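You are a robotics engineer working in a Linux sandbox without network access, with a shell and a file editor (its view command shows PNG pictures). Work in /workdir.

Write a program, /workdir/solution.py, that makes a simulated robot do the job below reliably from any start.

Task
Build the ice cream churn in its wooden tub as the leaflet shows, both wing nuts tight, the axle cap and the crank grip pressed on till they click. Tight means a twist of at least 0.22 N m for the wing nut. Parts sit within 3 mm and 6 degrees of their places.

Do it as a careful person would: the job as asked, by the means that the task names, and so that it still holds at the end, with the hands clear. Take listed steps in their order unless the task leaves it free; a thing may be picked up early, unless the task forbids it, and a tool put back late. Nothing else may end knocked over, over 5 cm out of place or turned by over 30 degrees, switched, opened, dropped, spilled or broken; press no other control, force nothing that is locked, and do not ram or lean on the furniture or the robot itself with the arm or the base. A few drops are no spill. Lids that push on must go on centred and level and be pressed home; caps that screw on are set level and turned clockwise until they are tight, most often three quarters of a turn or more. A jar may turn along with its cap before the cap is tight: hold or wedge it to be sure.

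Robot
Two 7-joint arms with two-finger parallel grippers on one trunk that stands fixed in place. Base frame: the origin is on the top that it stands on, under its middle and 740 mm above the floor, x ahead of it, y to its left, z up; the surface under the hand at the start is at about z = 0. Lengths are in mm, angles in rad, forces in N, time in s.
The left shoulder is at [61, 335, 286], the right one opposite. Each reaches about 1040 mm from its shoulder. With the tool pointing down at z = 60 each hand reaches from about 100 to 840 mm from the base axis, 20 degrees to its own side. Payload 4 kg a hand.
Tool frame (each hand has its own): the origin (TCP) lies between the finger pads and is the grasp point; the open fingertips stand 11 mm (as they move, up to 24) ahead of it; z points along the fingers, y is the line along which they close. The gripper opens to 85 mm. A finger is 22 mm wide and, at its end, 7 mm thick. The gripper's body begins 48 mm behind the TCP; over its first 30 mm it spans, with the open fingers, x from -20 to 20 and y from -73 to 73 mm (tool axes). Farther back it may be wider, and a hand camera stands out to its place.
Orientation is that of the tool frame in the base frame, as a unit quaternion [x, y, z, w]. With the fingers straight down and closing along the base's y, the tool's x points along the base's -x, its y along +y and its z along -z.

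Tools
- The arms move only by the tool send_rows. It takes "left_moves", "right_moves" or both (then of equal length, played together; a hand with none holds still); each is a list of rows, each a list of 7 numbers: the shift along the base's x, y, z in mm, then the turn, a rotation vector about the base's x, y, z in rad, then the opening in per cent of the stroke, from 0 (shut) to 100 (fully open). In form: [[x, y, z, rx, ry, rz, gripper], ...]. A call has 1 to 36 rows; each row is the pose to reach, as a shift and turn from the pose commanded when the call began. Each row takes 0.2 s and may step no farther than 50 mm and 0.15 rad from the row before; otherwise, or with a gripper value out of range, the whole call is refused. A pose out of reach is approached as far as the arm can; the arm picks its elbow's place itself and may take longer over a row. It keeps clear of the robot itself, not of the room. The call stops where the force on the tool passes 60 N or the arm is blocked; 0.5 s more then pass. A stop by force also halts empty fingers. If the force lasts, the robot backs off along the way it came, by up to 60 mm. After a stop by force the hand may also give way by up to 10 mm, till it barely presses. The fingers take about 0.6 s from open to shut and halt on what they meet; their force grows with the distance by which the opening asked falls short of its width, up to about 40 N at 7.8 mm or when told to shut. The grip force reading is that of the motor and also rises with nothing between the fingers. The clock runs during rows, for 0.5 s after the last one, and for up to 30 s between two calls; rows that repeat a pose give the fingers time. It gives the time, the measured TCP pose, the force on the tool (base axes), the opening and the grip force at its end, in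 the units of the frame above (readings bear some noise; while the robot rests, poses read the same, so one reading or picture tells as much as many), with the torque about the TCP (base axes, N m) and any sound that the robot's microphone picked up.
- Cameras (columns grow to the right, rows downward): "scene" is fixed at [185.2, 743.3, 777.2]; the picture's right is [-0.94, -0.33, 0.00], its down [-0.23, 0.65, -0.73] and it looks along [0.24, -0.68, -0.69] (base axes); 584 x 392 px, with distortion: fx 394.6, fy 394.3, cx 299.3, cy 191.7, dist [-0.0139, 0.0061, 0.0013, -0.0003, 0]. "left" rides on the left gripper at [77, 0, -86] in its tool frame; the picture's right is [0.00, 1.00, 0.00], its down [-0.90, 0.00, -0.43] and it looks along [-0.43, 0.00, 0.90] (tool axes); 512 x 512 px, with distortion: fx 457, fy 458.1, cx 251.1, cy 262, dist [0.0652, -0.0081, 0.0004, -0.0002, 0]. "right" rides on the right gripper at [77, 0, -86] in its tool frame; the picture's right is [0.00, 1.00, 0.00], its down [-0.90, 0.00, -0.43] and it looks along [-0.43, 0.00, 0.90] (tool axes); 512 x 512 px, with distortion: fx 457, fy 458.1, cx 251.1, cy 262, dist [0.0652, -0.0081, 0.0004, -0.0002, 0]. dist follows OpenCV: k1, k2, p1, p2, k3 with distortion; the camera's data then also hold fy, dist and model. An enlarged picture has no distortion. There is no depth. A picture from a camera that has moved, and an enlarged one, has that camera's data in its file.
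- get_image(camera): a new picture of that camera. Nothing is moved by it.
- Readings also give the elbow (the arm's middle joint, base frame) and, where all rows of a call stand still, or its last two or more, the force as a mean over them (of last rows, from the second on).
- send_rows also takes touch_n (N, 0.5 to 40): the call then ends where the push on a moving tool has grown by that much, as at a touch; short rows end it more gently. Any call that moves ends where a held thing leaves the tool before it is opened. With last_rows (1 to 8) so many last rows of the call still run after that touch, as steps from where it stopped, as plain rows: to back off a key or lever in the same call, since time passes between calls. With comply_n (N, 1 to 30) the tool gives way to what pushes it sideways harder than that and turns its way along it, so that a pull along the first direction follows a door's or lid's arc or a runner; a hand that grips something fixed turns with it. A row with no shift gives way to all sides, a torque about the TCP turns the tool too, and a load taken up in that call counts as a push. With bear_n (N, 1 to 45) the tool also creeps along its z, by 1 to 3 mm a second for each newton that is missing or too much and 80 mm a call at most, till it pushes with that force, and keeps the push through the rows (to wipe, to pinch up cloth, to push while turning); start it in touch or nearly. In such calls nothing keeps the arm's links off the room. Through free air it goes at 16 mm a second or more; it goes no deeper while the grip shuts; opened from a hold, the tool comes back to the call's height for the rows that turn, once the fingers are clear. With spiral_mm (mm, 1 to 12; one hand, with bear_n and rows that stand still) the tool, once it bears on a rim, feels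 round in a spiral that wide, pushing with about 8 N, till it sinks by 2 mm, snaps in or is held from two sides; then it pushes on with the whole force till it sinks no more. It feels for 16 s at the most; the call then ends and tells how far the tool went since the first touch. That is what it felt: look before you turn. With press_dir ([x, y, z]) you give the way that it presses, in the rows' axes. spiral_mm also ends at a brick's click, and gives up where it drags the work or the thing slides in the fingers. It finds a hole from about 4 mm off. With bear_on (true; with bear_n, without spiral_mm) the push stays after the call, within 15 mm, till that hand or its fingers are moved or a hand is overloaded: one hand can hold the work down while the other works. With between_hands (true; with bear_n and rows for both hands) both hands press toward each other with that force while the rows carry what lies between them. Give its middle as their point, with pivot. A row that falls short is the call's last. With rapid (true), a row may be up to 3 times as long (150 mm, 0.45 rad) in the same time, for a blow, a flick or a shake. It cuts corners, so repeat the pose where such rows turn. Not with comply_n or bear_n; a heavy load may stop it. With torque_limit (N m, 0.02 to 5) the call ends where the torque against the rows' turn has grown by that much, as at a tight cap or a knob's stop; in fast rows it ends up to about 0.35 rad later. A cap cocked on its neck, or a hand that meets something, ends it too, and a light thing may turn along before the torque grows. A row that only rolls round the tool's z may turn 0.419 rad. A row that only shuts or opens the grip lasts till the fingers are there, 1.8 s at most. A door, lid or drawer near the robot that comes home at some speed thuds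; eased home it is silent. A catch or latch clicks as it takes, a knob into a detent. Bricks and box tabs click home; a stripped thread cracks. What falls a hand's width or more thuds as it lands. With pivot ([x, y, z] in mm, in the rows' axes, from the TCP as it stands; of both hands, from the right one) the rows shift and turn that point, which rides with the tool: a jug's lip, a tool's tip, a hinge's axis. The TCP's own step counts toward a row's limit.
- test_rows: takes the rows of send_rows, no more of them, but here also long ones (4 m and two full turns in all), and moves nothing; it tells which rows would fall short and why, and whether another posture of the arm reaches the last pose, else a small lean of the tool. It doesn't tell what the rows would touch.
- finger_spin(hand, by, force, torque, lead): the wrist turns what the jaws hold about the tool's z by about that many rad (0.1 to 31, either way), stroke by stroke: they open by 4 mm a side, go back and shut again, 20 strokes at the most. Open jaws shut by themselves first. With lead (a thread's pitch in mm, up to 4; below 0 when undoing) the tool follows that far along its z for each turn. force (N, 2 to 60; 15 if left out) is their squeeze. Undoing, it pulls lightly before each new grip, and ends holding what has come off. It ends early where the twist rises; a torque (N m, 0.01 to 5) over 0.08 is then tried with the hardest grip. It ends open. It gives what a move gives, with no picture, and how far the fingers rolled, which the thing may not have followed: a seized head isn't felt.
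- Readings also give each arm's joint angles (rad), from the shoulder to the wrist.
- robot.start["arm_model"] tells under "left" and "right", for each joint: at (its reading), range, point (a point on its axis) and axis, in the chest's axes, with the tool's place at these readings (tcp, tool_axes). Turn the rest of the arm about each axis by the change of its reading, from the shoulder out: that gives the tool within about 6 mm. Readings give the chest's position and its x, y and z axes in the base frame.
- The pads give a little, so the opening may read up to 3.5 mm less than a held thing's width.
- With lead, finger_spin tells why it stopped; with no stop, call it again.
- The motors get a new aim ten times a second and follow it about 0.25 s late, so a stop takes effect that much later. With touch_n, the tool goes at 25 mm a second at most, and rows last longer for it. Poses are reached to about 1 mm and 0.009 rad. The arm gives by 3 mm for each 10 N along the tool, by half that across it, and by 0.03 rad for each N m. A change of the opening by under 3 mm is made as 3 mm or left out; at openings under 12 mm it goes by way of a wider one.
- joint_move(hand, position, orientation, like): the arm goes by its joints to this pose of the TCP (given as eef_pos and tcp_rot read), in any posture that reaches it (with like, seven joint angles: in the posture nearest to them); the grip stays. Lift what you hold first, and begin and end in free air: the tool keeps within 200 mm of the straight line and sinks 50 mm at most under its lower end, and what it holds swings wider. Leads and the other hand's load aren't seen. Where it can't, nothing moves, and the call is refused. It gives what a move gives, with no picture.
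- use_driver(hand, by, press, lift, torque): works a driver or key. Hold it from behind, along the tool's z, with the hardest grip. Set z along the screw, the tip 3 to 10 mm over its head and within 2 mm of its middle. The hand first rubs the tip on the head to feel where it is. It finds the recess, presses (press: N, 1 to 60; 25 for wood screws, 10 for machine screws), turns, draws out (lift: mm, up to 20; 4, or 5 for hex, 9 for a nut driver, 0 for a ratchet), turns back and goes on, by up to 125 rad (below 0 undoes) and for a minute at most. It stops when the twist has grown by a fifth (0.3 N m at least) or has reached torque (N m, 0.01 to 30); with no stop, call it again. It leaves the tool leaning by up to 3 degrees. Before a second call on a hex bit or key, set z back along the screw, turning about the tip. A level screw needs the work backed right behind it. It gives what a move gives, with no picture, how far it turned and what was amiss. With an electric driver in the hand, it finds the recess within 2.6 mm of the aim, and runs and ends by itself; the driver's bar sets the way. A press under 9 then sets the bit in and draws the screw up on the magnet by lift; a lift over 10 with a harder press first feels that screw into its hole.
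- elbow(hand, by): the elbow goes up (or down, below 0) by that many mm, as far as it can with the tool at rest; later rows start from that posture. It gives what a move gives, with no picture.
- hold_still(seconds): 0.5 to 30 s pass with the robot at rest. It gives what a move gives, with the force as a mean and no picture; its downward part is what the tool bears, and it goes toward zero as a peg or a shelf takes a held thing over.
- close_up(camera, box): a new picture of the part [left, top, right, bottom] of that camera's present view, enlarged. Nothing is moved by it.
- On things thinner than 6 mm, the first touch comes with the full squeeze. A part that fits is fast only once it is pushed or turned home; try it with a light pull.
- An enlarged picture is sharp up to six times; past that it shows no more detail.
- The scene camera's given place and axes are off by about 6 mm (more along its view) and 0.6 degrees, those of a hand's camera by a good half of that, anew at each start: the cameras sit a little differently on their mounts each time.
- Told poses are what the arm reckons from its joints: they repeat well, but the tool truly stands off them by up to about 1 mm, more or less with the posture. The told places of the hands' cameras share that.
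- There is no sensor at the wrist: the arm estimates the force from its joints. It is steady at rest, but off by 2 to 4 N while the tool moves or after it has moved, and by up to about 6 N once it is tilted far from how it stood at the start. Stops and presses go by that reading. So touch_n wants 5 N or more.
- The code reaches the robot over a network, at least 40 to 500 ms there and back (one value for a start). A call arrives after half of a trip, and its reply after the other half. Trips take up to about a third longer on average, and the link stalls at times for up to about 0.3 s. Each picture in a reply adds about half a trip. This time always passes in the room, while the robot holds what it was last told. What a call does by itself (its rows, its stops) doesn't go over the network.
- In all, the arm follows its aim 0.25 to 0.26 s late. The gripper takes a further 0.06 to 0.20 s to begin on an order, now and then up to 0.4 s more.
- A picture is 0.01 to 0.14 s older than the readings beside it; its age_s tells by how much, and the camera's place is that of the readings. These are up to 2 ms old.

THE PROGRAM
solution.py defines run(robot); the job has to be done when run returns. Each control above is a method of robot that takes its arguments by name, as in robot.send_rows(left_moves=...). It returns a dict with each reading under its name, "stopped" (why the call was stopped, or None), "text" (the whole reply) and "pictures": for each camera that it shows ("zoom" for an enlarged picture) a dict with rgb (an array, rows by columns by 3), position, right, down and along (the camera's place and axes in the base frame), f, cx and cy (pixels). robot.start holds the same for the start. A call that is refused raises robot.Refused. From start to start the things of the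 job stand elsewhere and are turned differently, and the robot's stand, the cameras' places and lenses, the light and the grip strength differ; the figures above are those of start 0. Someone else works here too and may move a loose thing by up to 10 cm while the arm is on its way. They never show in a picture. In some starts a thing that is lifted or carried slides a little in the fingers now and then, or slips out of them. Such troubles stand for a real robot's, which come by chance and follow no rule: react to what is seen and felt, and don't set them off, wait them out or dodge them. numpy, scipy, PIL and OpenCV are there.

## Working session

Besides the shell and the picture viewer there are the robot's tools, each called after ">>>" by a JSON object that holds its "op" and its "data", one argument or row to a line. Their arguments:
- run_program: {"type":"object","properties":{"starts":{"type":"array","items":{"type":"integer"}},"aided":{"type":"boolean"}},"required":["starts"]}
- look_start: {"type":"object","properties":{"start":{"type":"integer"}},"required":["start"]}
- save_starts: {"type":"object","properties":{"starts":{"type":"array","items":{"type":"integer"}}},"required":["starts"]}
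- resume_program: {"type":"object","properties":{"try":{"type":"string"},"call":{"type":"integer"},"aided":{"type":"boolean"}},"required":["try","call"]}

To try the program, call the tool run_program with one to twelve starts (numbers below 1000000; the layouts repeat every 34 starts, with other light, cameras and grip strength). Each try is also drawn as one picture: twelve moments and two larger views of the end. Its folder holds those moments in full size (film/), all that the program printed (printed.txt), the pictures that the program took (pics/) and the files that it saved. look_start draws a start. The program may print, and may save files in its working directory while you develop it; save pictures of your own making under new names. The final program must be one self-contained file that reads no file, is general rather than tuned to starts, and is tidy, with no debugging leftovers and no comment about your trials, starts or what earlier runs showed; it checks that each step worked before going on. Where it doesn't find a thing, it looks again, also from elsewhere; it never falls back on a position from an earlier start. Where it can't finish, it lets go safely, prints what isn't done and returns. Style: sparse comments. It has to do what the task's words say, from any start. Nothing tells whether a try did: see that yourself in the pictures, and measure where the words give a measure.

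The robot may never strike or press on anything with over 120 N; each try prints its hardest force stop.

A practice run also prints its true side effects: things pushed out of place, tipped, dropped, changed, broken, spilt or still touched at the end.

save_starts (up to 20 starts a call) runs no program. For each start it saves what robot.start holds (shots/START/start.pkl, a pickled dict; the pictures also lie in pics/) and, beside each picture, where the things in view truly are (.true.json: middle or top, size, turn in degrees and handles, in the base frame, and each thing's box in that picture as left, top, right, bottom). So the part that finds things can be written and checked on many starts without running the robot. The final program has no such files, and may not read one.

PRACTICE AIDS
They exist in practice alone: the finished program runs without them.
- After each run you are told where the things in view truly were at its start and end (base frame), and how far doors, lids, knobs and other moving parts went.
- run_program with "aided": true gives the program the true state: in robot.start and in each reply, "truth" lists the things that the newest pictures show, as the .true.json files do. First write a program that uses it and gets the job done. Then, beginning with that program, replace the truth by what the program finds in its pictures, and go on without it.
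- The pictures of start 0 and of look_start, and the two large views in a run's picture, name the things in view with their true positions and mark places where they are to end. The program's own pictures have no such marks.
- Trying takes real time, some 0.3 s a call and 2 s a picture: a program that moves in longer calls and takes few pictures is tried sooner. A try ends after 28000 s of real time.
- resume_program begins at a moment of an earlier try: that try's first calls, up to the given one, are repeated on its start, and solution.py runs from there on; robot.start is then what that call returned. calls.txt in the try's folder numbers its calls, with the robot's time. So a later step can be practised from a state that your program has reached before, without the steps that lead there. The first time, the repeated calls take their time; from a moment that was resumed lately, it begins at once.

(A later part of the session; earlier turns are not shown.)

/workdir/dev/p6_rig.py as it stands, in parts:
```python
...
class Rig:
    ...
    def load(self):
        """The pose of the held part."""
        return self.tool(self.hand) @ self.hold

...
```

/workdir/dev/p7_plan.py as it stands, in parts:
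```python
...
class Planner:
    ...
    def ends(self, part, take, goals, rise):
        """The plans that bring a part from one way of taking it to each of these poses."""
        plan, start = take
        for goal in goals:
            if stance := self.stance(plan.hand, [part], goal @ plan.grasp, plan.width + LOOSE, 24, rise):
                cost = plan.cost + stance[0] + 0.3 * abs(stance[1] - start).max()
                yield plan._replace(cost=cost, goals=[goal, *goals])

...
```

View /tmp/m.png

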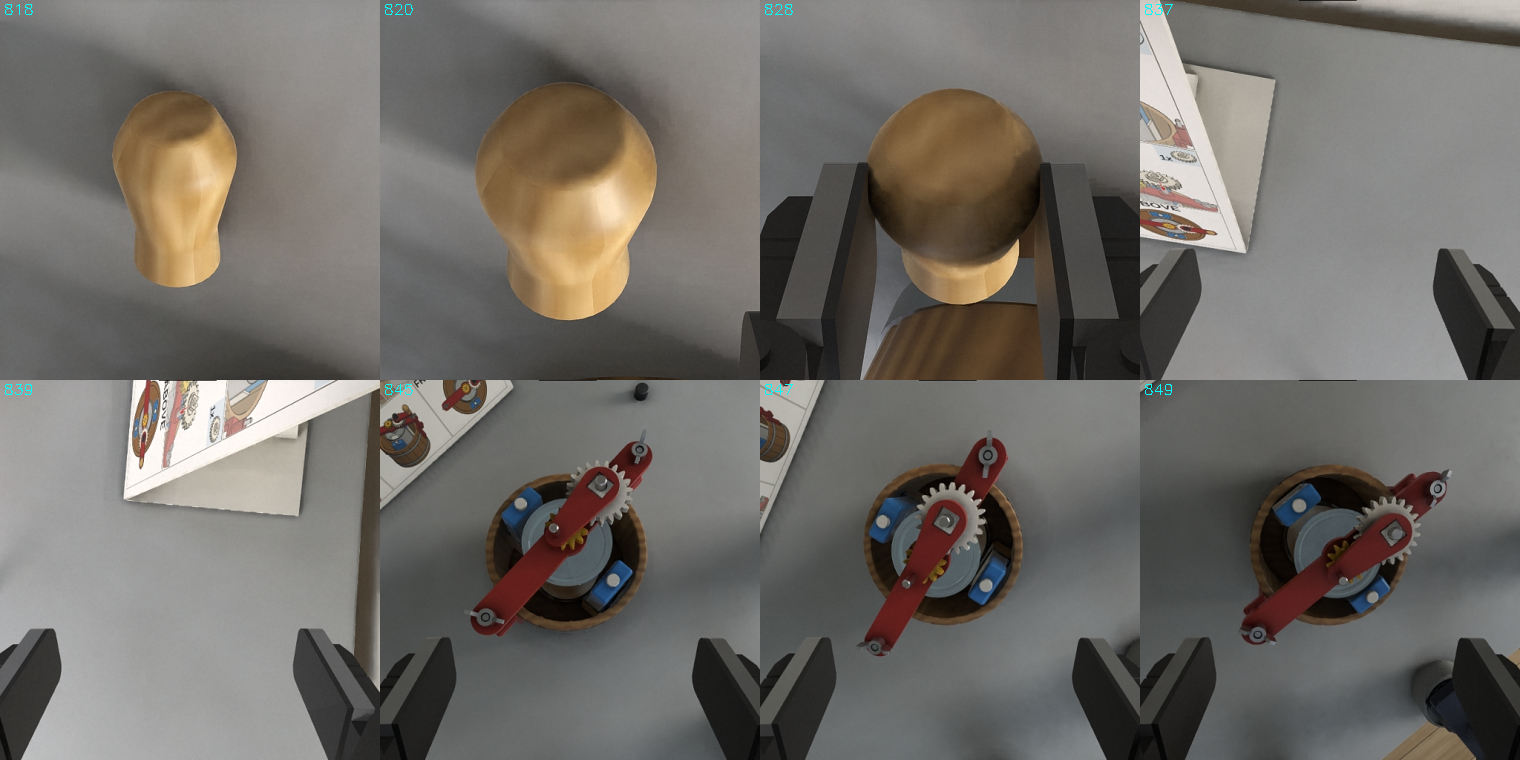

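```bash
cd /workdir && for n in 818 820 828 837 839 845; do f=$(ls runs/063_start214/pics/${n}_*.json); python3 -c "
import json,sys
d=json.load(open('$f')); print($n,{k:d[k] for k in d if k in('position','along','right','down')})"; done; ls runs/063_start214/pics | sed -n 1,6p; cat dev/p5_arm.py; cat dev/p7_plan.py
```

```text
818 {'position': [595.5, -105.2, 187.1], 'right': [-0.3321, -0.8766, -0.3485], 'down': [-0.6745, -0.0377, 0.7374], 'along': [-0.6595, 0.4798, -0.5787]}
820 {'position': [617.7, -80.5, 111.5], 'right': [-0.3312, -0.8768, -0.3485], 'down': [-0.6748, -0.0381, 0.737], 'along': [-0.6595, 0.4793, -0.5791]}
828 {'position': [603.8, -63.5, 107.1], 'right': [-0.3362, -0.8706, -0.3592], 'down': [-0.68, -0.0395, 0.7321], 'along': [-0.6516, 0.4904, -0.5787]}
837 {'position': [681.0, -245.6, 377.4], 'right': [0.1305, -0.9915, -0.0001], 'down': [-0.9915, -0.1305, 0.0026], 'along': [-0.0026, -0.0003, -1.0]}
839 {'position': [677.0, -247.6, 376.5], 'right': [0.9983, 0.0589, -0.0038], 'down': [0.0589, -0.9983, 0.0037], 'along': [-0.0036, -0.004, -1.0]}
845 {'position': [272.4, 81.2, 493.3], 'right': [-0.7569, -0.6535, 0.0014], 'down': [-0.6412, 0.7421, -0.1952], 'along': [0.1266, -0.1486, -0.9807]}
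000_left.json
000_left.png
000_right.json
000_right.png
000_scene.json
000_scene.png

# ---------------------------------------------------------------- the arms

class Arm:
    """Kinematics of one arm, which works with its elbow straight up."""

    def __init__(self, hand, start):
        model = start["arm_model"][hand]
        chest = pose(start["chest position"], np.transpose(start["chest axes"]))
        self.points = apply(chest, model["point"])
        self.axes = unit(model["axis"]) @ chest[:3, :3].T
        self.tool = chest @ pose(model["tcp"], Rotation.from_matrix(np.transpose(model["tool_axes"])).as_matrix())
        for k in reversed(range(7)):
            back = self.joint(k, -model["at"][k])
            self.points[k + 1:] = apply(back, self.points[k + 1:])
            self.axes[k + 1:] = self.axes[k + 1:] @ back[:3, :3].T
            self.tool = back @ self.tool
        self.low, self.high = np.transpose(model["range"]) + np.outer((1, -1), JOINT_MARGINS)
        self.root = flat(*self.points[0, :2], heading(self.axes[1]) - PI / 2, self.points[1, 2])
        self.signs = np.sign((self.axes @ self.root[:3, :3])[range(7), (2, 1, 2, 1, 2, 1, 2)])
        self.upper, self.fore, self.reach = np.diff([*self.points[1::2, 2], self.tool[2, 3]])
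        self.offset = apply(inv(self.root), self.tool[:3, 3])[1]

    def joint(self, k, angle):
        T = turn(self.axes[k] * angle)
        T[:3, 3] = self.points[k] - T[:3, :3] @ self.points[k]
        return T

    def place(self, q):
        """The tool's pose, and where shoulder, elbow and wrist are."""
        T, bends = np.eye(4), []
        for k in range(7):
            T = T @ self.joint(k, q[k])
            if k % 2:
                bends.append(apply(T, self.points[k]))
        return T @ self.tool, bends

    def solve(self, T):
        """The joint angles that put the tool at T, or None."""
        x, y, z = apply(inv(self.root), T[:3, 3] - self.reach * T[:3, 2])
        out = np.sqrt(max(x * x + y * y - self.offset ** 2, 0))
        cos = (out * out + z * z - self.upper ** 2 - self.fore ** 2) / (2 * self.upper * self.fore)
        if out < 80 or abs(cos) > 1:
            return None
        bearing, elbow = np.arctan2(y, x) - np.arctan2(self.offset, out), np.arccos(cos)
        lean = np.arctan2(out, z) - np.arctan2(self.fore * np.sin(elbow), self.upper + self.fore * cos)
        forearm = self.root @ turn(Z * bearing) @ turn(Y * (lean + elbow))
        R = forearm[:3, :3].T @ T[:3, :3] @ self.tool[:3, :3].T @ self.root[:3, :3]
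        s = 1 if R[0, 2] > -0.3 * abs(R[1, 2]) else -1
        twist, roll = np.arctan2(s * R[1, 2], s * R[0, 2]), np.arctan2(s * R[2, 1], -s * R[2, 0])
        q = self.signs * (bearing, lean, 0, elbow, twist, s * np.arccos(min(R[2, 2], 1)), roll)
        return q if (q > self.low).all() and (q < self.high).all() and abs(q[5]) > 0.2 else None


JOINT_MARGINS = (0.1, 0.1, 0.1, 0.1, 0.1, 0.08, 0.2)

# ---------------------------------------------------------------- planning

# A part goes down to its seat in the tub through one or two mouths. A mouth belongs to a host, lies at
# some height and is entered when the part is at another; size is how much of the host to look at there.
Step = collections.namedtuple("Step", "kind seat mouths")
Mouth = collections.namedtuple("Mouth", "host height entry size play keyed", defaults=[False])
SHAFT, AXLE, STUD = Mouth(PADDLE, 188, 188, 13, 0.6), Mouth(BRIDGE, 211, 211, 10, 0.8), Mouth(TUB, 180, 183, 8, 0.8)
POCKET, TEETH = Mouth(TUB, 75, 75, 0, 1.5), Mouth(BRIDGE, 188, 188, 0, 0)
# Pressing the grip onto a crank that overhangs would lever the crank off. So the crank goes on half a turn
# back, where it sags onto the small gear, and is cranked forward at the end; what it drives starts back as well.
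SAG, LAG = about((15, 0, 0), Y * 0.085), PI / 3
STEPS = (
    Step(BLOCK, shift(0, 66, 12), [POCKET]),
    Step(BLOCK, shift(0, -66, 12), [POCKET]),
    Step(CAN, shift(0, 0, 12), [Mouth(TUB, 22, 22, 0, 1.2)]),
    Step(PADDLE, flat(0, 0, LAG, 16.5), [Mouth(CAN, 140, 140, 50, 3), Mouth(CAN, 22, 23, 0, 1.0)]),
    Step(COVER, shift(0, 0, 134), [SHAFT._replace(entry=182, play=1.2), Mouth(CAN, 140, 140, 50, 1.0)]),
    Step(BRIDGE, shift(0, 0, 160), [Mouth(TUB, 188, 188, 0, 2), Mouth(TUB, 180, 180, 0, 0.8)]),
    Step(NUT, shift(112, 0, 170), [STUD]),
    Step(NUT, shift(-112, 0, 170), [STUD]),
    Step(BUSH, shift(0, 0, 160), [SHAFT, Mouth(BRIDGE, 170, 170, 10, 0.7)]),
    Step(SMALL_GEAR, flat(0, 0, LAG, 178), [SHAFT._replace(keyed=True)]),
    Step(LARGE_GEAR, shift(48, 0, 178), [AXLE, TEETH]),
    Step(CRANK, flat(48, 0, PI, 192), [AXLE._replace(size=0), Mouth(LARGE_GEAR, 200, 200, 16, 0.7, True)]),
    Step(GRIP, shift(-14, 0, 200), [Mouth(CRANK, 222, 222, 10, 0.7)]),
    Step(CAP, shift(48, 0, 200), [AXLE]),
)
WIDE, SNUG, LOOSE, SLACK, ASTRIDE = 16, 10, 8, 2, 78
# The fingers open by extra more than the width; skew is how the part will shift as they shut on it.
Plan = collections.namedtuple("Plan", "cost hand width grasp start goals extra slack skew",
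                              defaults=[WIDE, SLACK, np.eye(4)])
SLIGHT_TILTS = (0, 0.06, 0.15)
ALL_TILTS = (0, 0.15, 0.35, 0.6, 0.8, 1.0, 1.3, 1.55, 1.9, 2.2, 2.5, 2.8, 3.1)


def grasp_of(pinch, T, flip, tilt, floor=0.0):
    """The tool's pose on a part that rests at T, its fingertips no lower than what it rests on."""
    line = T @ pose(pinch.middle) @ turn(Z * (pinch.heading - PI / 2)) @ turn(X * pinch.slope)
    tool = line @ turn(Z * flip) @ turn(Y * (PI + tilt)) @ shift(z=pinch.depth)
    x, y, z, height = tool[2]
    floor = 0.0 if pinch.thin and floor < 4 else max(floor, 0.0) + 1.5
    least = floor + 11 * abs(x) + (pinch.width + WIDE + 14) / 2 * abs(y)
    low = max(0.0, least - height) / max(1 - y * y, 0.1)
    return inv(T) @ tool @ shift(low * x * (1 - 0.9 * z), 0, low * (z + 0.9 * x * x) - finger_tip(pinch.width))


def is_handy(tool):
    return abs(tool[2, 1]) < 0.8 and tool[2, 2] < -0.2


def headroom(balls):
    """How far a gripper is above the table, with a margin for all but the fingers."""
    return (balls[:, 2] - balls[:, 3] - 4 * (balls[:, 3] > 9)).min()


def spacing(shape, balls):
    return (shape.tree.query(balls[:, :3])[0] - balls[:, 3]).min()


def fits(shape, pinch, grasp, slant=(0, 0)):
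    """Whether the open gripper is clear of a part and its pads will meet it, with more to spare where they slant."""
    if spacing(shape, moved_balls(grasp, gripper_balls(round(pinch.width + WIDE)))) < 0.5:
        return False
    x, y, z = apply(inv(grasp), shape.skin).T
    if ((abs(x) < 22) & (z < -38)).any():
        return False
    overlap = 2.5 + np.abs(slant) @ (3, 7) if pinch.thin else 1.5 + 5 * abs(slant[1])
    between = y[(abs(x) < 11) & (z < finger_tip(pinch.width) - overlap) & (abs(y) < pinch.width / 2 + 8)]
    return len(between) > 0 and np.ptp(between) > pinch.width - 3.5


def relabel(kind, T, like):
    """The same pose, turned by the part's symmetry to be as near as it can to another."""
    angle = yaw_of(inv(T) @ like)
    return T @ turn(Z * (angle - wrap(angle, kind.period) if kind.period else angle))


class Planner:
    """Chooses hands, grasps and, for parts that can't go straight to their seats, stops on the table."""

    def __init__(self, rig):
        self.rig = rig
        self.ground = None
        self.shunned, self.taken = [], []

    def stance(self, hand, but, tool, opening, back, rise, slack=0.0):
        """How awkward it is to stand at a tool pose and to come to it, and the joint angles there."""
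        rig, arm = self.rig, self.rig.arms[hand]
        q = arm.solve(tool) if is_handy(tool) else None
        nearby = [] if q is None else [arm.solve(tool @ shift(z=-back)), arm.solve(shift(z=rise) @ tool)]
        if q is None or any(p is None or abs(p - q).max() > 1.2 for p in nearby):
            return None
        balls = np.concatenate([rig.arm_balls(hand, q, opening), rig.arm_balls(hand, nearby[0], opening)])
        gap = rig.clearance(hand, balls, but, floor=-60)
        failures = sum(abs(T - tool)[:3, :3].max() < 0.25 and norm((T - tool)[:3, 3]) < 10 for T in self.shunned)
        if min(gap - 1.5, headroom(balls)) < -slack or failures > 2:
            return None
        strain = np.maximum(0.6 - np.minimum(q - arm.low, arm.high - q), 0).sum()
        slant = 2 * angle_between(tool[:3, 2], -Z) + 12 * abs(tool[2, 1])
        return 3 * strain + 0.3 * max(0, 12 - gap) + slant + 4 * failures, q

    def leaving(self, T):
        """The stance for leaving the held part at T; as it is held, it may fall a little short of what was planned."""
        rig = self.rig
        return self.stance(rig.hand, [rig.held], T @ inv(rig.hold), rig.width(rig.hand) + LOOSE, 24, 30, SLACK)

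    def takes(self, part, T, tilt, pinches, hands=HANDS):
        """The ways to take a part from pose T at one tilt: a plan with no goal yet, and the joint angles."""
        shape, pinches = part.shape, [pinch for pinch in pinches if tilt <= pinch.steepest]
        for (rank, pinch), flip, side in itertools.product(enumerate(pinches), (0, PI), {tilt, -tilt}):
            grasps = [(T @ S, grasp_of(pinch, T @ S, flip, side, shape.bottom(T))) for S in part.kind.turns]
            grasps = [(S, G) for S, G in grasps if is_handy(S @ G) and fits(shape, pinch, G, (S @ G)[2, :2])]
            for hand in hands:
                starts = [(S, G, self.stance(hand, [part], S @ G, pinch.width + WIDE, 45, 30)) for S, G in grasps]
                extra = 0.3 * min(rank, 2) + 1.5 * (hand != self.rig.hand)
                for S, grasp, (cost, q) in sorted((s for s in starts if s[2]), key=lambda s: s[2][0])[:3]:
                    yield Plan(cost + extra, hand, pinch.width, grasp, S, []), q

    def snug_takes(self, part):
        """The best ways to take a part from a tight place, with the fingers less open, askew and close to things."""
        rig, shape, random, options = self.rig, part.shape, np.random.default_rng(0), []
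        ways = list(itertools.product(part.kind.holds + part.kind.spare, part.kind.turns, (0, PI)))
        for k in random.integers(len(ways), size=80000):
            pinch, S, flip = ways[k]
            T, askew = part.T @ S, random.uniform(-1, 1, 3) * (0.38, 0, 0.3)
            grasp = grasp_of(pinch, T, flip, random.uniform(-1, 1) * min(pinch.steepest, 2.2), shape.bottom(T))
            skew = grasp @ about(Z * (finger_tip(pinch.width) - 8), askew) @ inv(grasp)
            if (T @ skew @ grasp)[2, 2] < -0.6 and fits(shape, pinch, grasp):
                balls = moved_balls(skew @ grasp, gripper_balls(round(pinch.width + SNUG)))
                if spacing(shape, balls) > 1.2:
                    merit = min(rig.clearance(rig.hand, moved_balls(T, balls), [part], -60), 6) - 8 * norm(askew)
                    options.append((merit, Plan(-6 * merit, None, pinch.width, grasp, T, [], SNUG, 3 * SLACK, skew)))
        for (_, plan), hand in itertools.product(sorted(options, key=lambda option: -option[0])[:25], HANDS):
            tool = plan.start @ plan.skew @ plan.grasp
            if stance := self.stance(hand, [part], tool, plan.width + SNUG, 45, 30, 2 * SLACK):
                yield plan._replace(cost=plan.cost + stance[0], hand=hand), stance[1]

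    def ends(self, part, take, goals, rise):
        """The plans that bring a part from one way of taking it to each of these poses."""
        plan, start = take
        for goal in goals:
            if stance := self.stance(plan.hand, [part], goal @ plan.grasp, plan.width + LOOSE, 24, rise):
                cost = plan.cost + stance[0] + 0.3 * abs(stance[1] - start).max()
                yield plan._replace(cost=cost, goals=[goal, *goals])

    def best(self, part, T, goals, rise, tilts, pinches, hands=HANDS):
        """The best hand and grasp to take a part from pose T to one of these poses."""
        for tilt in tilts if goals else ():
            takes = self.takes(part, T, tilt, pinches, hands)
            if plans := [plan for take in takes for plan in self.ends(part, take, goals, rise)]:
                return min(plans, key=lambda plan: plan.cost)
        return None

    def remoteness(self, spot):
        return sum(max(0, abs(norm(spot[:2] - arm.root[:2, 3]) - 470) - 110) for arm in self.rig.arms.values())

    def spots(self, part):
        """Open places among those where things have stood, the handiest first."""
        rig, extent = self.rig, min(np.linalg.norm(part.shape.skin[:, :2], axis=1).max(), 50)
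        grid = np.mgrid[tuple(map(slice, self.ground.min_bound, self.ground.max_bound, (30, 30)))].reshape(2, -1).T
        rated = []
        for spot in grid[self.ground.find_simplex(grid) >= 0]:
            balls = np.array([[*spot, 20, extent + 10], [*spot, 120, 50]])
            room = rig.clearance(rig.hand, balls, but=[part], floor=-200)
            if room > 0 and all(norm(spot - taken) > 90 for taken in self.taken):
                rated.append((0.15 * self.remoteness(spot) - room, *spot))
        spots = []
        for _, *spot in sorted(rated):
            if all(norm(np.subtract(spot, known)) > 100 for known in spots):
                spots.append(spot)
        return spots[:7]

    def placings(self, part, spot, rest, period):
        """Poses in which a part can rest at a spot, clear of other things."""
        poses = [flat(*spot, yaw) @ rest for yaw in np.arange(0, period - 0.01, PI / 6)] or [flat(*spot, 0) @ rest]
        return [T for T in poses if self.rig.room(part, T) > 12]

    def screwing_hands(self):
        """The elbow swings wide while the wrist rolls, so a hand near the wall must not do that."""
        return [h for h in HANDS if -apply(inv(self.rig.wall), self.rig.arms[h].root[:3, 3])[1] > 480]

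    def steady(self, part, places, yaws, along):
        """The best hand and grasp to hold an upright round part and take it through these places without a turn."""
        pinch, options = part.kind.holds[0], []
        for hand, tilt, yaw in itertools.product(HANDS, (0, 0.15, -0.15, 0.35, -0.35), yaws):
            grasp = turn(Z * yaw) @ grasp_of(pinch, part.T, PI / 2, tilt)
            stances = [self.stance(hand, [part, *along], pose(at) @ grasp, pinch.width + WIDE, 30, 10) for at in places]
            if all(stances):
                options.append((max(cost for cost, _ in stances) + 1.5 * (hand != self.rig.hand), hand, grasp))
        if not options:
            raise Trouble(f"the {part.name} is out of reach")
        return min(options, key=lambda option: option[0])[1:]

    def to_seat(self, part, T, step, seat):
        if lean_of(T) > 0.1:
            return None
        seats = [seat @ S for S in part.kind.turns]
        rise = step.mouths[0].entry - step.seat[2, 3] + 12
        if part.kind is NUT:
            return self.best(part, T, seats, rise, (0,), NUT.holds, self.screwing_hands())
        return self.best(part, T, seats, rise, SLIGHT_TILTS, part.kind.holds)

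    def askew(self, part, goals, tilts):
        """A plan for a standing block to which the fingers can't come square; they turn it as they shut."""
        for angle in (0.2, -0.2, 0.35, -0.35, 0.5, -0.5) if part.kind is BLOCK and lean_of(part.T) < 0.1 else ():
            skew = turn(Z * angle)
            if plan := self.best(part, part.T @ skew, goals, 30, tilts, BLOCK.holds[:1]):
                return plan._replace(start=plan.start @ inv(skew), skew=skew, extra=WIDE + 40 * abs(angle))
        return None

    def to_stop(self, part, step, seat):
        """A move to a place from which the part can go to its seat, or else can be stood up."""
        kind, pinches, spots = part.kind, part.kind.holds + part.kind.spare, self.spots(part)
        tilts = sorted(ALL_TILTS, key=lambda tilt: abs(tilt - lean_of(part.T) / 2))
        for spot in spots if lean_of(part.T) < 2 else ():
            standing = self.placings(part, spot, np.eye(4), kind.period)
            goals = [T @ S for T in standing if self.to_seat(part, T, step, seat) for S in kind.turns]
            if plan := self.best(part, part.T, goals, 30, tilts, pinches) or self.askew(part, goals, tilts):
                return plan
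        takes = [take for tilt in ALL_TILTS for take in self.takes(part, part.T, tilt, pinches)]
        return self.to_tip(part, spots, takes if takes or part.shape.bottom(part.T) < 6 else self.snug_takes(part))

    def to_tip(self, part, spots, takes):
        """A move that leaves a fallen part so that it tips over to be as near to upright as it can."""
        shape, options = part.shape, []
        for take, lean, side in itertools.product(takes, np.arange(-1.0, 1.2, 0.125), (0, -0.4, 0.4, -0.7, 0.7)):
            T = turn(X * side) @ turn(Y * (PI + lean)) @ inv(take[0].grasp)
            T = shape.grounded(pose(-apply(T, shape.middle)) @ T)
            drop = max(0.0, 0.5 - headroom(moved_balls(T @ take[0].grasp, gripper_balls(round(take[0].width + LOOSE)))))
            if drop < 8 and (not side or take[0].width < 12):
                farther = turn(unit(swing(Z, T[:3, 2])) * 0.25) @ T
                rest, worst = shape.settled(T), shape.settled(farther)
                cost = 3 * lean_of(rest) + 2 * lean_of(worst) + 1.5 * norm(rotvec(rest @ inv(T)))
                options.append((cost + 0.3 * drop + abs(side) + 0.15 * take[0].cost, take, shift(z=drop) @ T))
        for _, take, T in sorted(options, key=lambda option: option[0])[:300]:
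            for spot in spots[:3]:
                goals = self.placings(part, spot, T, 2 * PI)
                if plans := sorted(self.ends(part, take, goals, 30), key=lambda plan: plan.cost):
                    return max(plans, key=lambda plan: self.prospect(part, shape.settled(plan.goals[0])))
        return None

    def prospect(self, part, T):
        """Whether a part that lies at T can be taken from well behind its top, so as to be stood up."""
        tilt = np.clip(lean_of(T) - 0.9, 0, 0.6 * part.kind.holds[0].steepest)
        return next(self.takes(part, T, tilt, part.kind.holds + part.kind.spare), None) is not None

    def to_swivel(self, can):
        """A hand and its pose astride a lying can, and a shift and a turn after which the can's rim can be taken."""
        middle, least = can.middle, min(self.rig.room(can, can.T) - 1, 3)
        astride = flat(*middle[:2], heading(can.T[:3, 2]), 70) @ turn(Y * PI) @ shift(z=-finger_tip(ASTRIDE))
        drags = [0 * X] + [r * way(a) for r in (50, 100, 160, 240) for a in np.arange(12) * PI / 6]
        lies_flat = max(abs(middle[2] - 46), abs(can.T[2, 3] - 46)) < 6
        moves = itertools.product(drags, np.arange(-12, 13) * PI / 12) if lies_flat else ()
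        for drag, angle in sorted(moves, key=lambda move: norm(move[0]) / 100 + abs(move[1])):
            path = [pose(min(k, 1) * drag) @ about(middle, Z * max(k - 1, 0) * angle) for k in np.linspace(0, 2, 13)]
            ends = [path[-1] @ about(middle, Z * error) @ can.T for error in (0, 0.1, -0.1)]
            if all(self.rig.room(can, P @ can.T) > least for P in path) and all(self.prospect(can, T) for T in ends):
                for hand, tool in itertools.product(HANDS, (astride, astride @ turn(Z * PI))):
                    stances = [self.stance(hand, [can], P @ tool, ASTRIDE, 45, 30) for P in path]
                    if all(stances) and abs(np.diff([q for _, q in stances], axis=0)).max() < 1:
                        return hand, tool, drag, angle
        raise Stuck("the cream can can't be taken from where it is")

    def to_shove(self, part):
        """A hand, and the ends of a stroke of its shut fingertips that pushes a part to a more open place."""
        rig, points = self.rig, apply(part.T, part.shape.sparse)
        least = min(rig.room(part, part.T) - 1, 5)
        pushes = [70 * way(a) for a in np.arange(16) * PI / 8 if part.shape.bottom(part.T) < 6]
        pushes = [push for push in pushes if all(rig.room(part, pose(push / k) @ part.T) > least for k in (1, 2, 4))]
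        pushes.sort(key=lambda push: 0.15 * self.remoteness(part.middle + push) - rig.room(part, pose(push) @ part.T))
        hands, sides = (rig.hand, other(rig.hand)), np.arange(8) * PI / 4
        ways = itertools.product((0, 0.5, -0.5), pushes, (0.01, 0.35, 0.7), sides, np.arange(4) * PI / 2, hands)
        for aside, push, lean, side, roll, hand in ways:
            frame = flat(*part.middle[:2], heading(push))
            x, y, _ = apply(inv(frame), points).T
            line = aside * np.ptp(y) / 2
            tip = frame @ shift(x[abs(y - line) < 20].min(initial=0) - 18, line, 0)
            tool = tip @ turn(way(side) * lean) @ turn(Z * roll) @ turn(Y * PI) @ shift(z=-finger_tip(0))
            tool = shift(z=1.5 - headroom(moved_balls(tool, gripper_balls(0)))) @ tool
            stances = (self.stance(hand, [part] * bool(k), pose(0.4 * k * push) @ tool, 0, 45, 30) for k in range(4))
            if all(stances):
                return hand, tool, pose(1.2 * push) @ tool
        raise Stuck(f"the {part.name} can't be taken from where it is")
```

```bash
cd /workdir && cat runs/0{47,49,56,61,62,63}_*/printed.txt 2>/dev/null | grep -o "the [a-z ]* left the fingers" | sort | uniq -c | sort -rn; for s in 204 205 206 207 208 209 210 211 212 213 214 215; do echo -n "$s:$(grep -c 'left the fingers' runs/063_start$s/printed.txt) "; done; echo; sed -n '/def find_again/,$p' dev/p8_scout.py; ls runs/062_start160 | head -30; ls runs/063_start210/film
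```

```text
      9 the wing nut left the fingers
      9 the freezer block left the fingers
      8 the crank grip left the fingers
      7 the large gear left the fingers
      7 the bridge left the fingers
      4 the crank left the fingers
      4 the bush left the fingers
      4 the axle cap left the fingers
      3 the small gear left the fingers
      2 the paddle left the fingers
      2 the cover left the fingers
      1 the cream can left the fingers
204:2 205:0 206:0 207:2 208:2 209:3 210:7 211:0 212:0 213:1 214:3 215:0 
    def find_again(self, part, guesses):
        """Looks for a part round the place where it was lost, on the churn, and then over the whole table."""
        near = apply(part.last_seen, part.shape.middle) * (1, 1, 0)
        searches = [lambda: self.sweep([part], [(near, 380, 0), (near, 380, 1.5)]),
                    lambda: self.search_churn(part, guesses)]
        if not any(search() for search in searches[::1 if norm(near - self.tub.T[:3, 3]) > 150 else -1]):
            self.find([part])
        if part.kind is CAN and abs(part.T[2, 2]) < 0.4:
            part.T = min((part.T, part.T @ about(64 * Z, X * PI)), key=lambda T: self.brightness_of_mouth(part, T))

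    def survey(self):
        self.find_tub()
        self.find_leaflet()
        self.calibrate(self.rig.hand)
        self.find(self.parts)
calls.txt
dbg001.pkl
dbg001_confirm_bridge.jpg
dbg002.pkl
dbg002_confirm_crank.jpg
dbg003.pkl
dbg003_confirm_crank.jpg
dbg004.pkl
dbg004_confirm_freezerblock.jpg
dbg005.pkl
dbg005_confirm_freezerblock.jpg
dbg006.pkl
dbg006_confirm_freezerblock.jpg
dbg007.pkl
dbg007_confirm_creamcan.jpg
dbg008.pkl
dbg008_confirm_cover.jpg
dbg009.pkl
dbg009_confirm_smallgear.jpg
dbg010.pkl
dbg010_confirm_crankgrip.jpg
dbg011.pkl
dbg011_confirm_axlecap.jpg
dbg012.pkl
dbg012_confirm_axlecap.jpg
dbg013.pkl
dbg013_confirm_wingnut.jpg
dbg014.pkl
dbg014_confirm_wingnut.jpg
dbg015.pkl
00_0s.png
01_58s.png
02_112s.png
03_194s.png
04_366s.png
05_638s.png
06_1055s.png
07_1299s.png
08_1605s.png
09_1992s.png
10_2471s.png
11_3015s.png
```

```bash
cd /workdir && python3 - <<'E'
import cv2, numpy as np
ims=[]
for s in range(204,216):
    im=cv2.imread(f'runs/063_start{s}/film.png')[400:600,960:1280]
    im=cv2.resize(im,(480,300),interpolation=cv2.INTER_CUBIC); cv2.putText(im,str(s),(400,20),0,0.7,(0,255,255),2); ims.append(im)
cv2.imwrite('/tmp/ends.png',np.vstack([np.hstack(ims[i:i+3]) for i in range(0,12,3)]))
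E
```

```text
(no output)
```

View /tmp/ends.png

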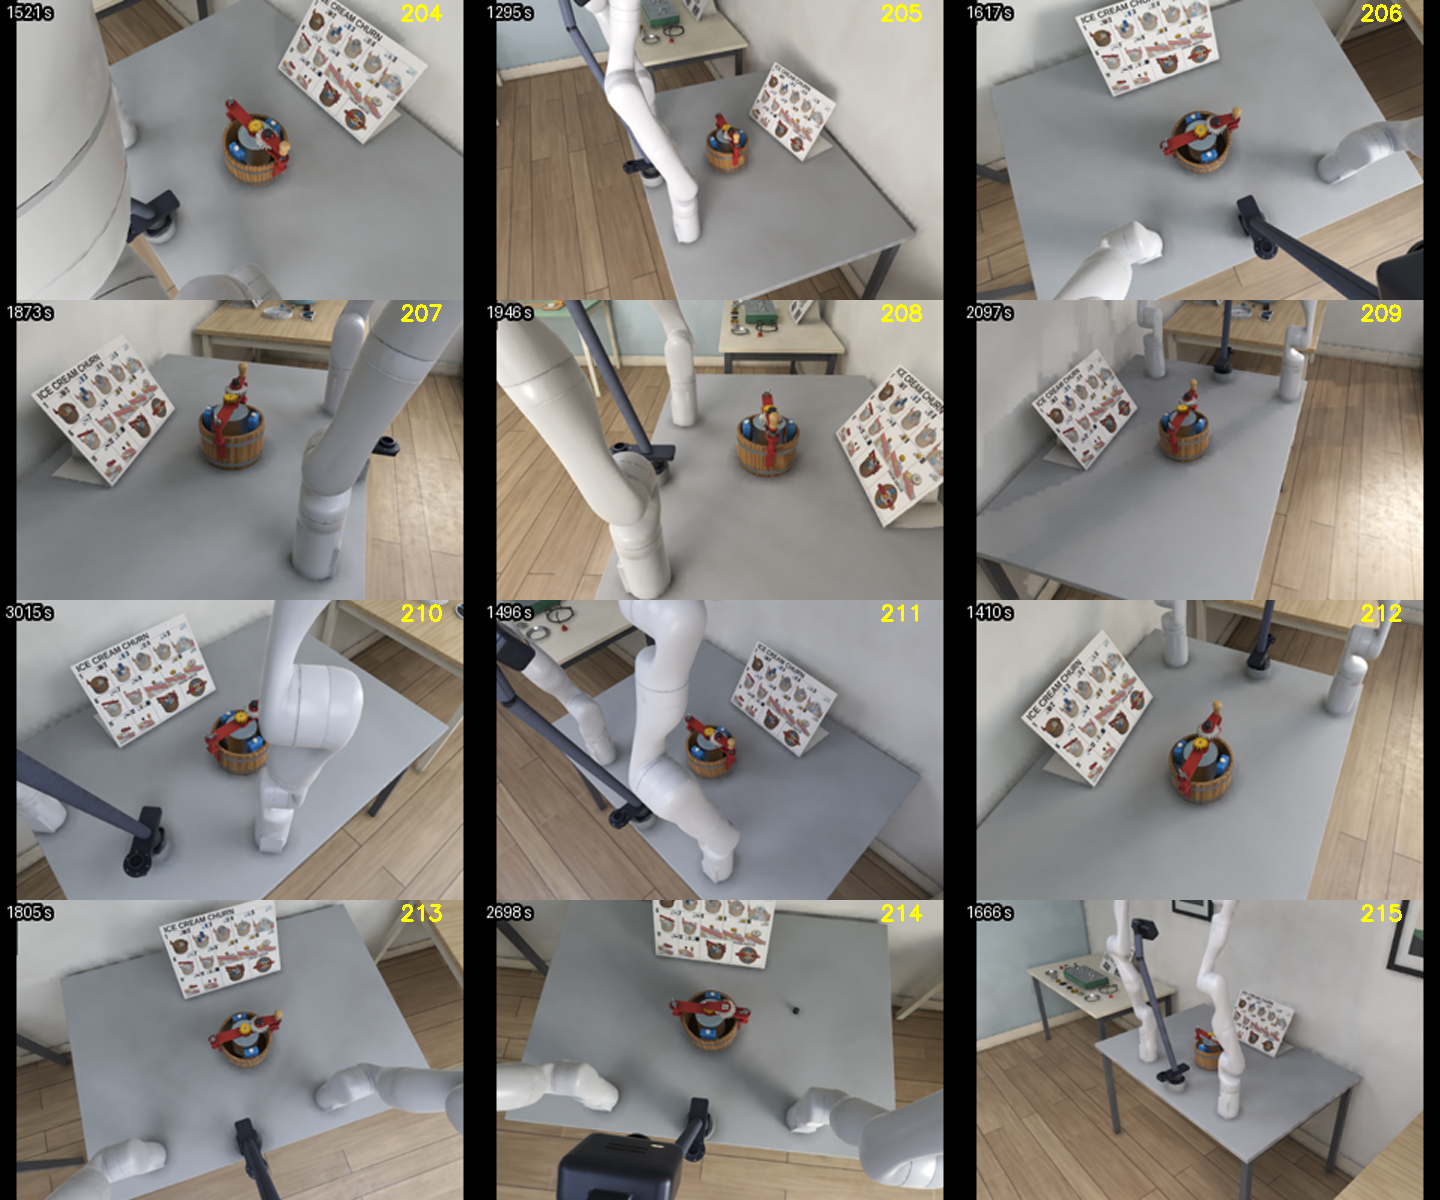

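```bash
cd /workdir && cmp solution.py runs/063_start215/solution.py && echo "same as tried"; python3 - <<'E'
import cv2, numpy as np, glob, json
def crop(f, p, r):
    d=json.load(open(f[:-3]+'json'))
    if 'position' not in d: return None
    v=np.array(p)-d['position']; z=v@d['along']
    if z<30: return None
    fx=d.get('f') or d.get('fx'); u=d['cx']+fx*(v@d['right'])/z; w=d['cy']+fx*(v@d['down'])/z; s=fx*r/z
    im=cv2.imread(f); H,W=im.shape[:2]
    if u-s<0 or w-s<0 or u+s>W or w+s>H: return None
    return s, cv2.resize(im[int(w-s):int(w+s),int(u-s):int(u+s)],(200,200),interpolation=cv2.INTER_CUBIC)
rows=[]
for s,p in ((209,(552,5,175)),(210,(348,-218,175)),(213,(346,-100,175)),(215,(294,165,178))):
    fs=sorted(glob.glob(f'runs/063_start{s}/pics/*.png'),key=lambda f:int(f.split('/')[-1].split('_')[0]))
    fs=fs[len(fs)//2:]
    cs=[(f,c) for f in fs if (c:=crop(f,p,24)) and c[0]>38]
    row=[]
    for k in np.linspace(0,len(cs)-1,8).astype(int):
        f,(_,im)=cs[k]; im=im.copy(); cv2.putText(im,f"{s}:{f.split('/')[-1].split('_')[0]}",(3,14),0,0.5,(0,255,255),1); row.append(im)
    rows.append(np.hstack(row))
cv2.imwrite('/tmp/chk.png',np.vstack(rows))
E
```

```text
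same as tried
```

View /tmp/chk.png

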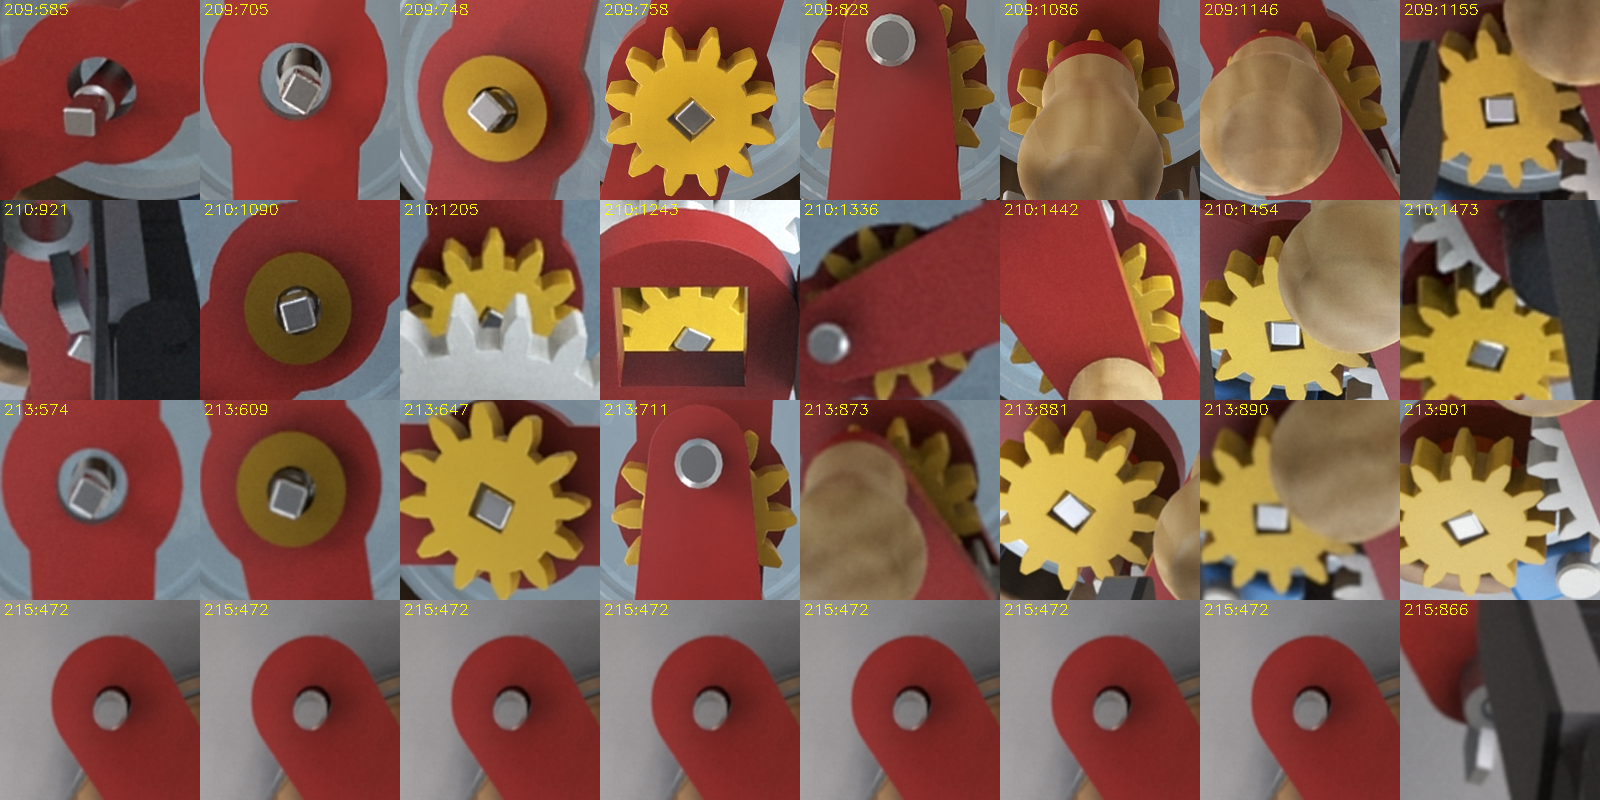

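```bash
cd /workdir && python3 - <<'E'
import cv2, numpy as np, glob, json
fs=sorted(glob.glob('runs/063_start215/pics/*.png'),key=lambda f:int(f.split('/')[-1].split('_')[0]))
fs=[f for f in fs if json.load(open(f[:-3]+'json')).get('position',[0,0,0])[2]>440][-3:]
cv2.imwrite('/tmp/chk.png',np.hstack([cv2.resize(cv2.imread(f)[40:400,76:436],(540,540),interpolation=cv2.INTER_CUBIC) for f in fs])); print(fs)
E
```

```text
['runs/063_start215/pics/859_left.png', 'runs/063_start215/pics/861_left.png', 'runs/063_start215/pics/863_left.png']
```

View /tmp/chk.png

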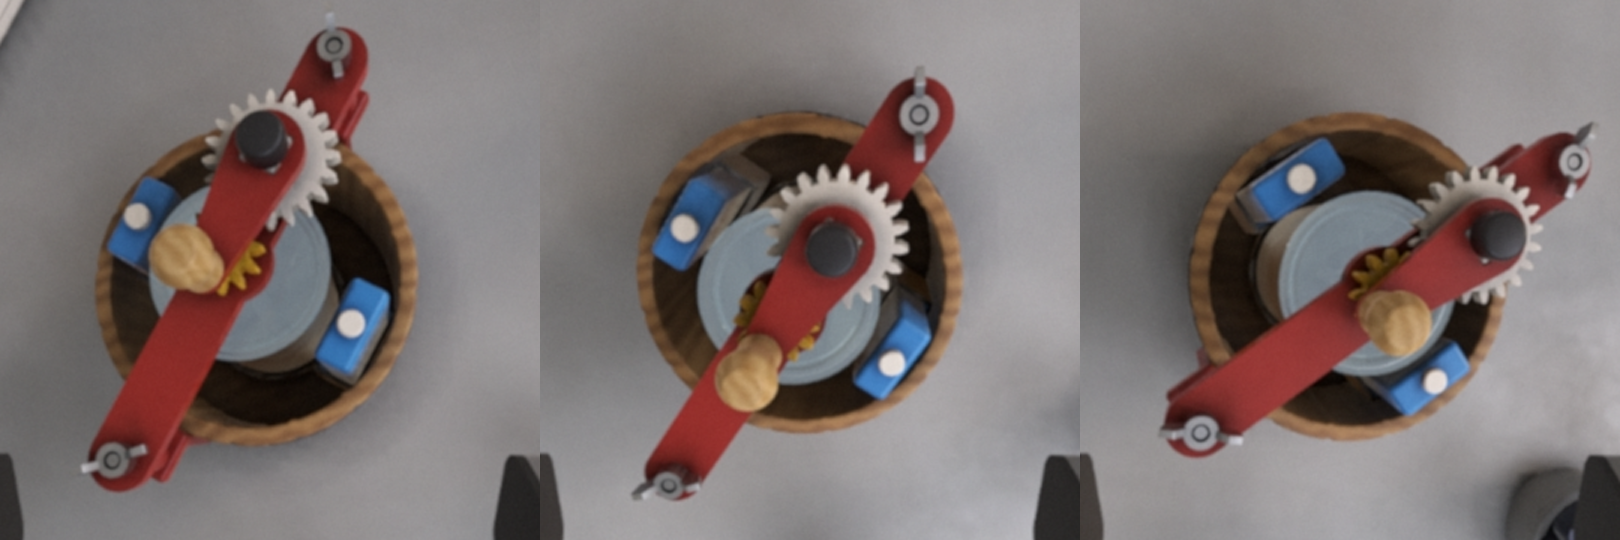

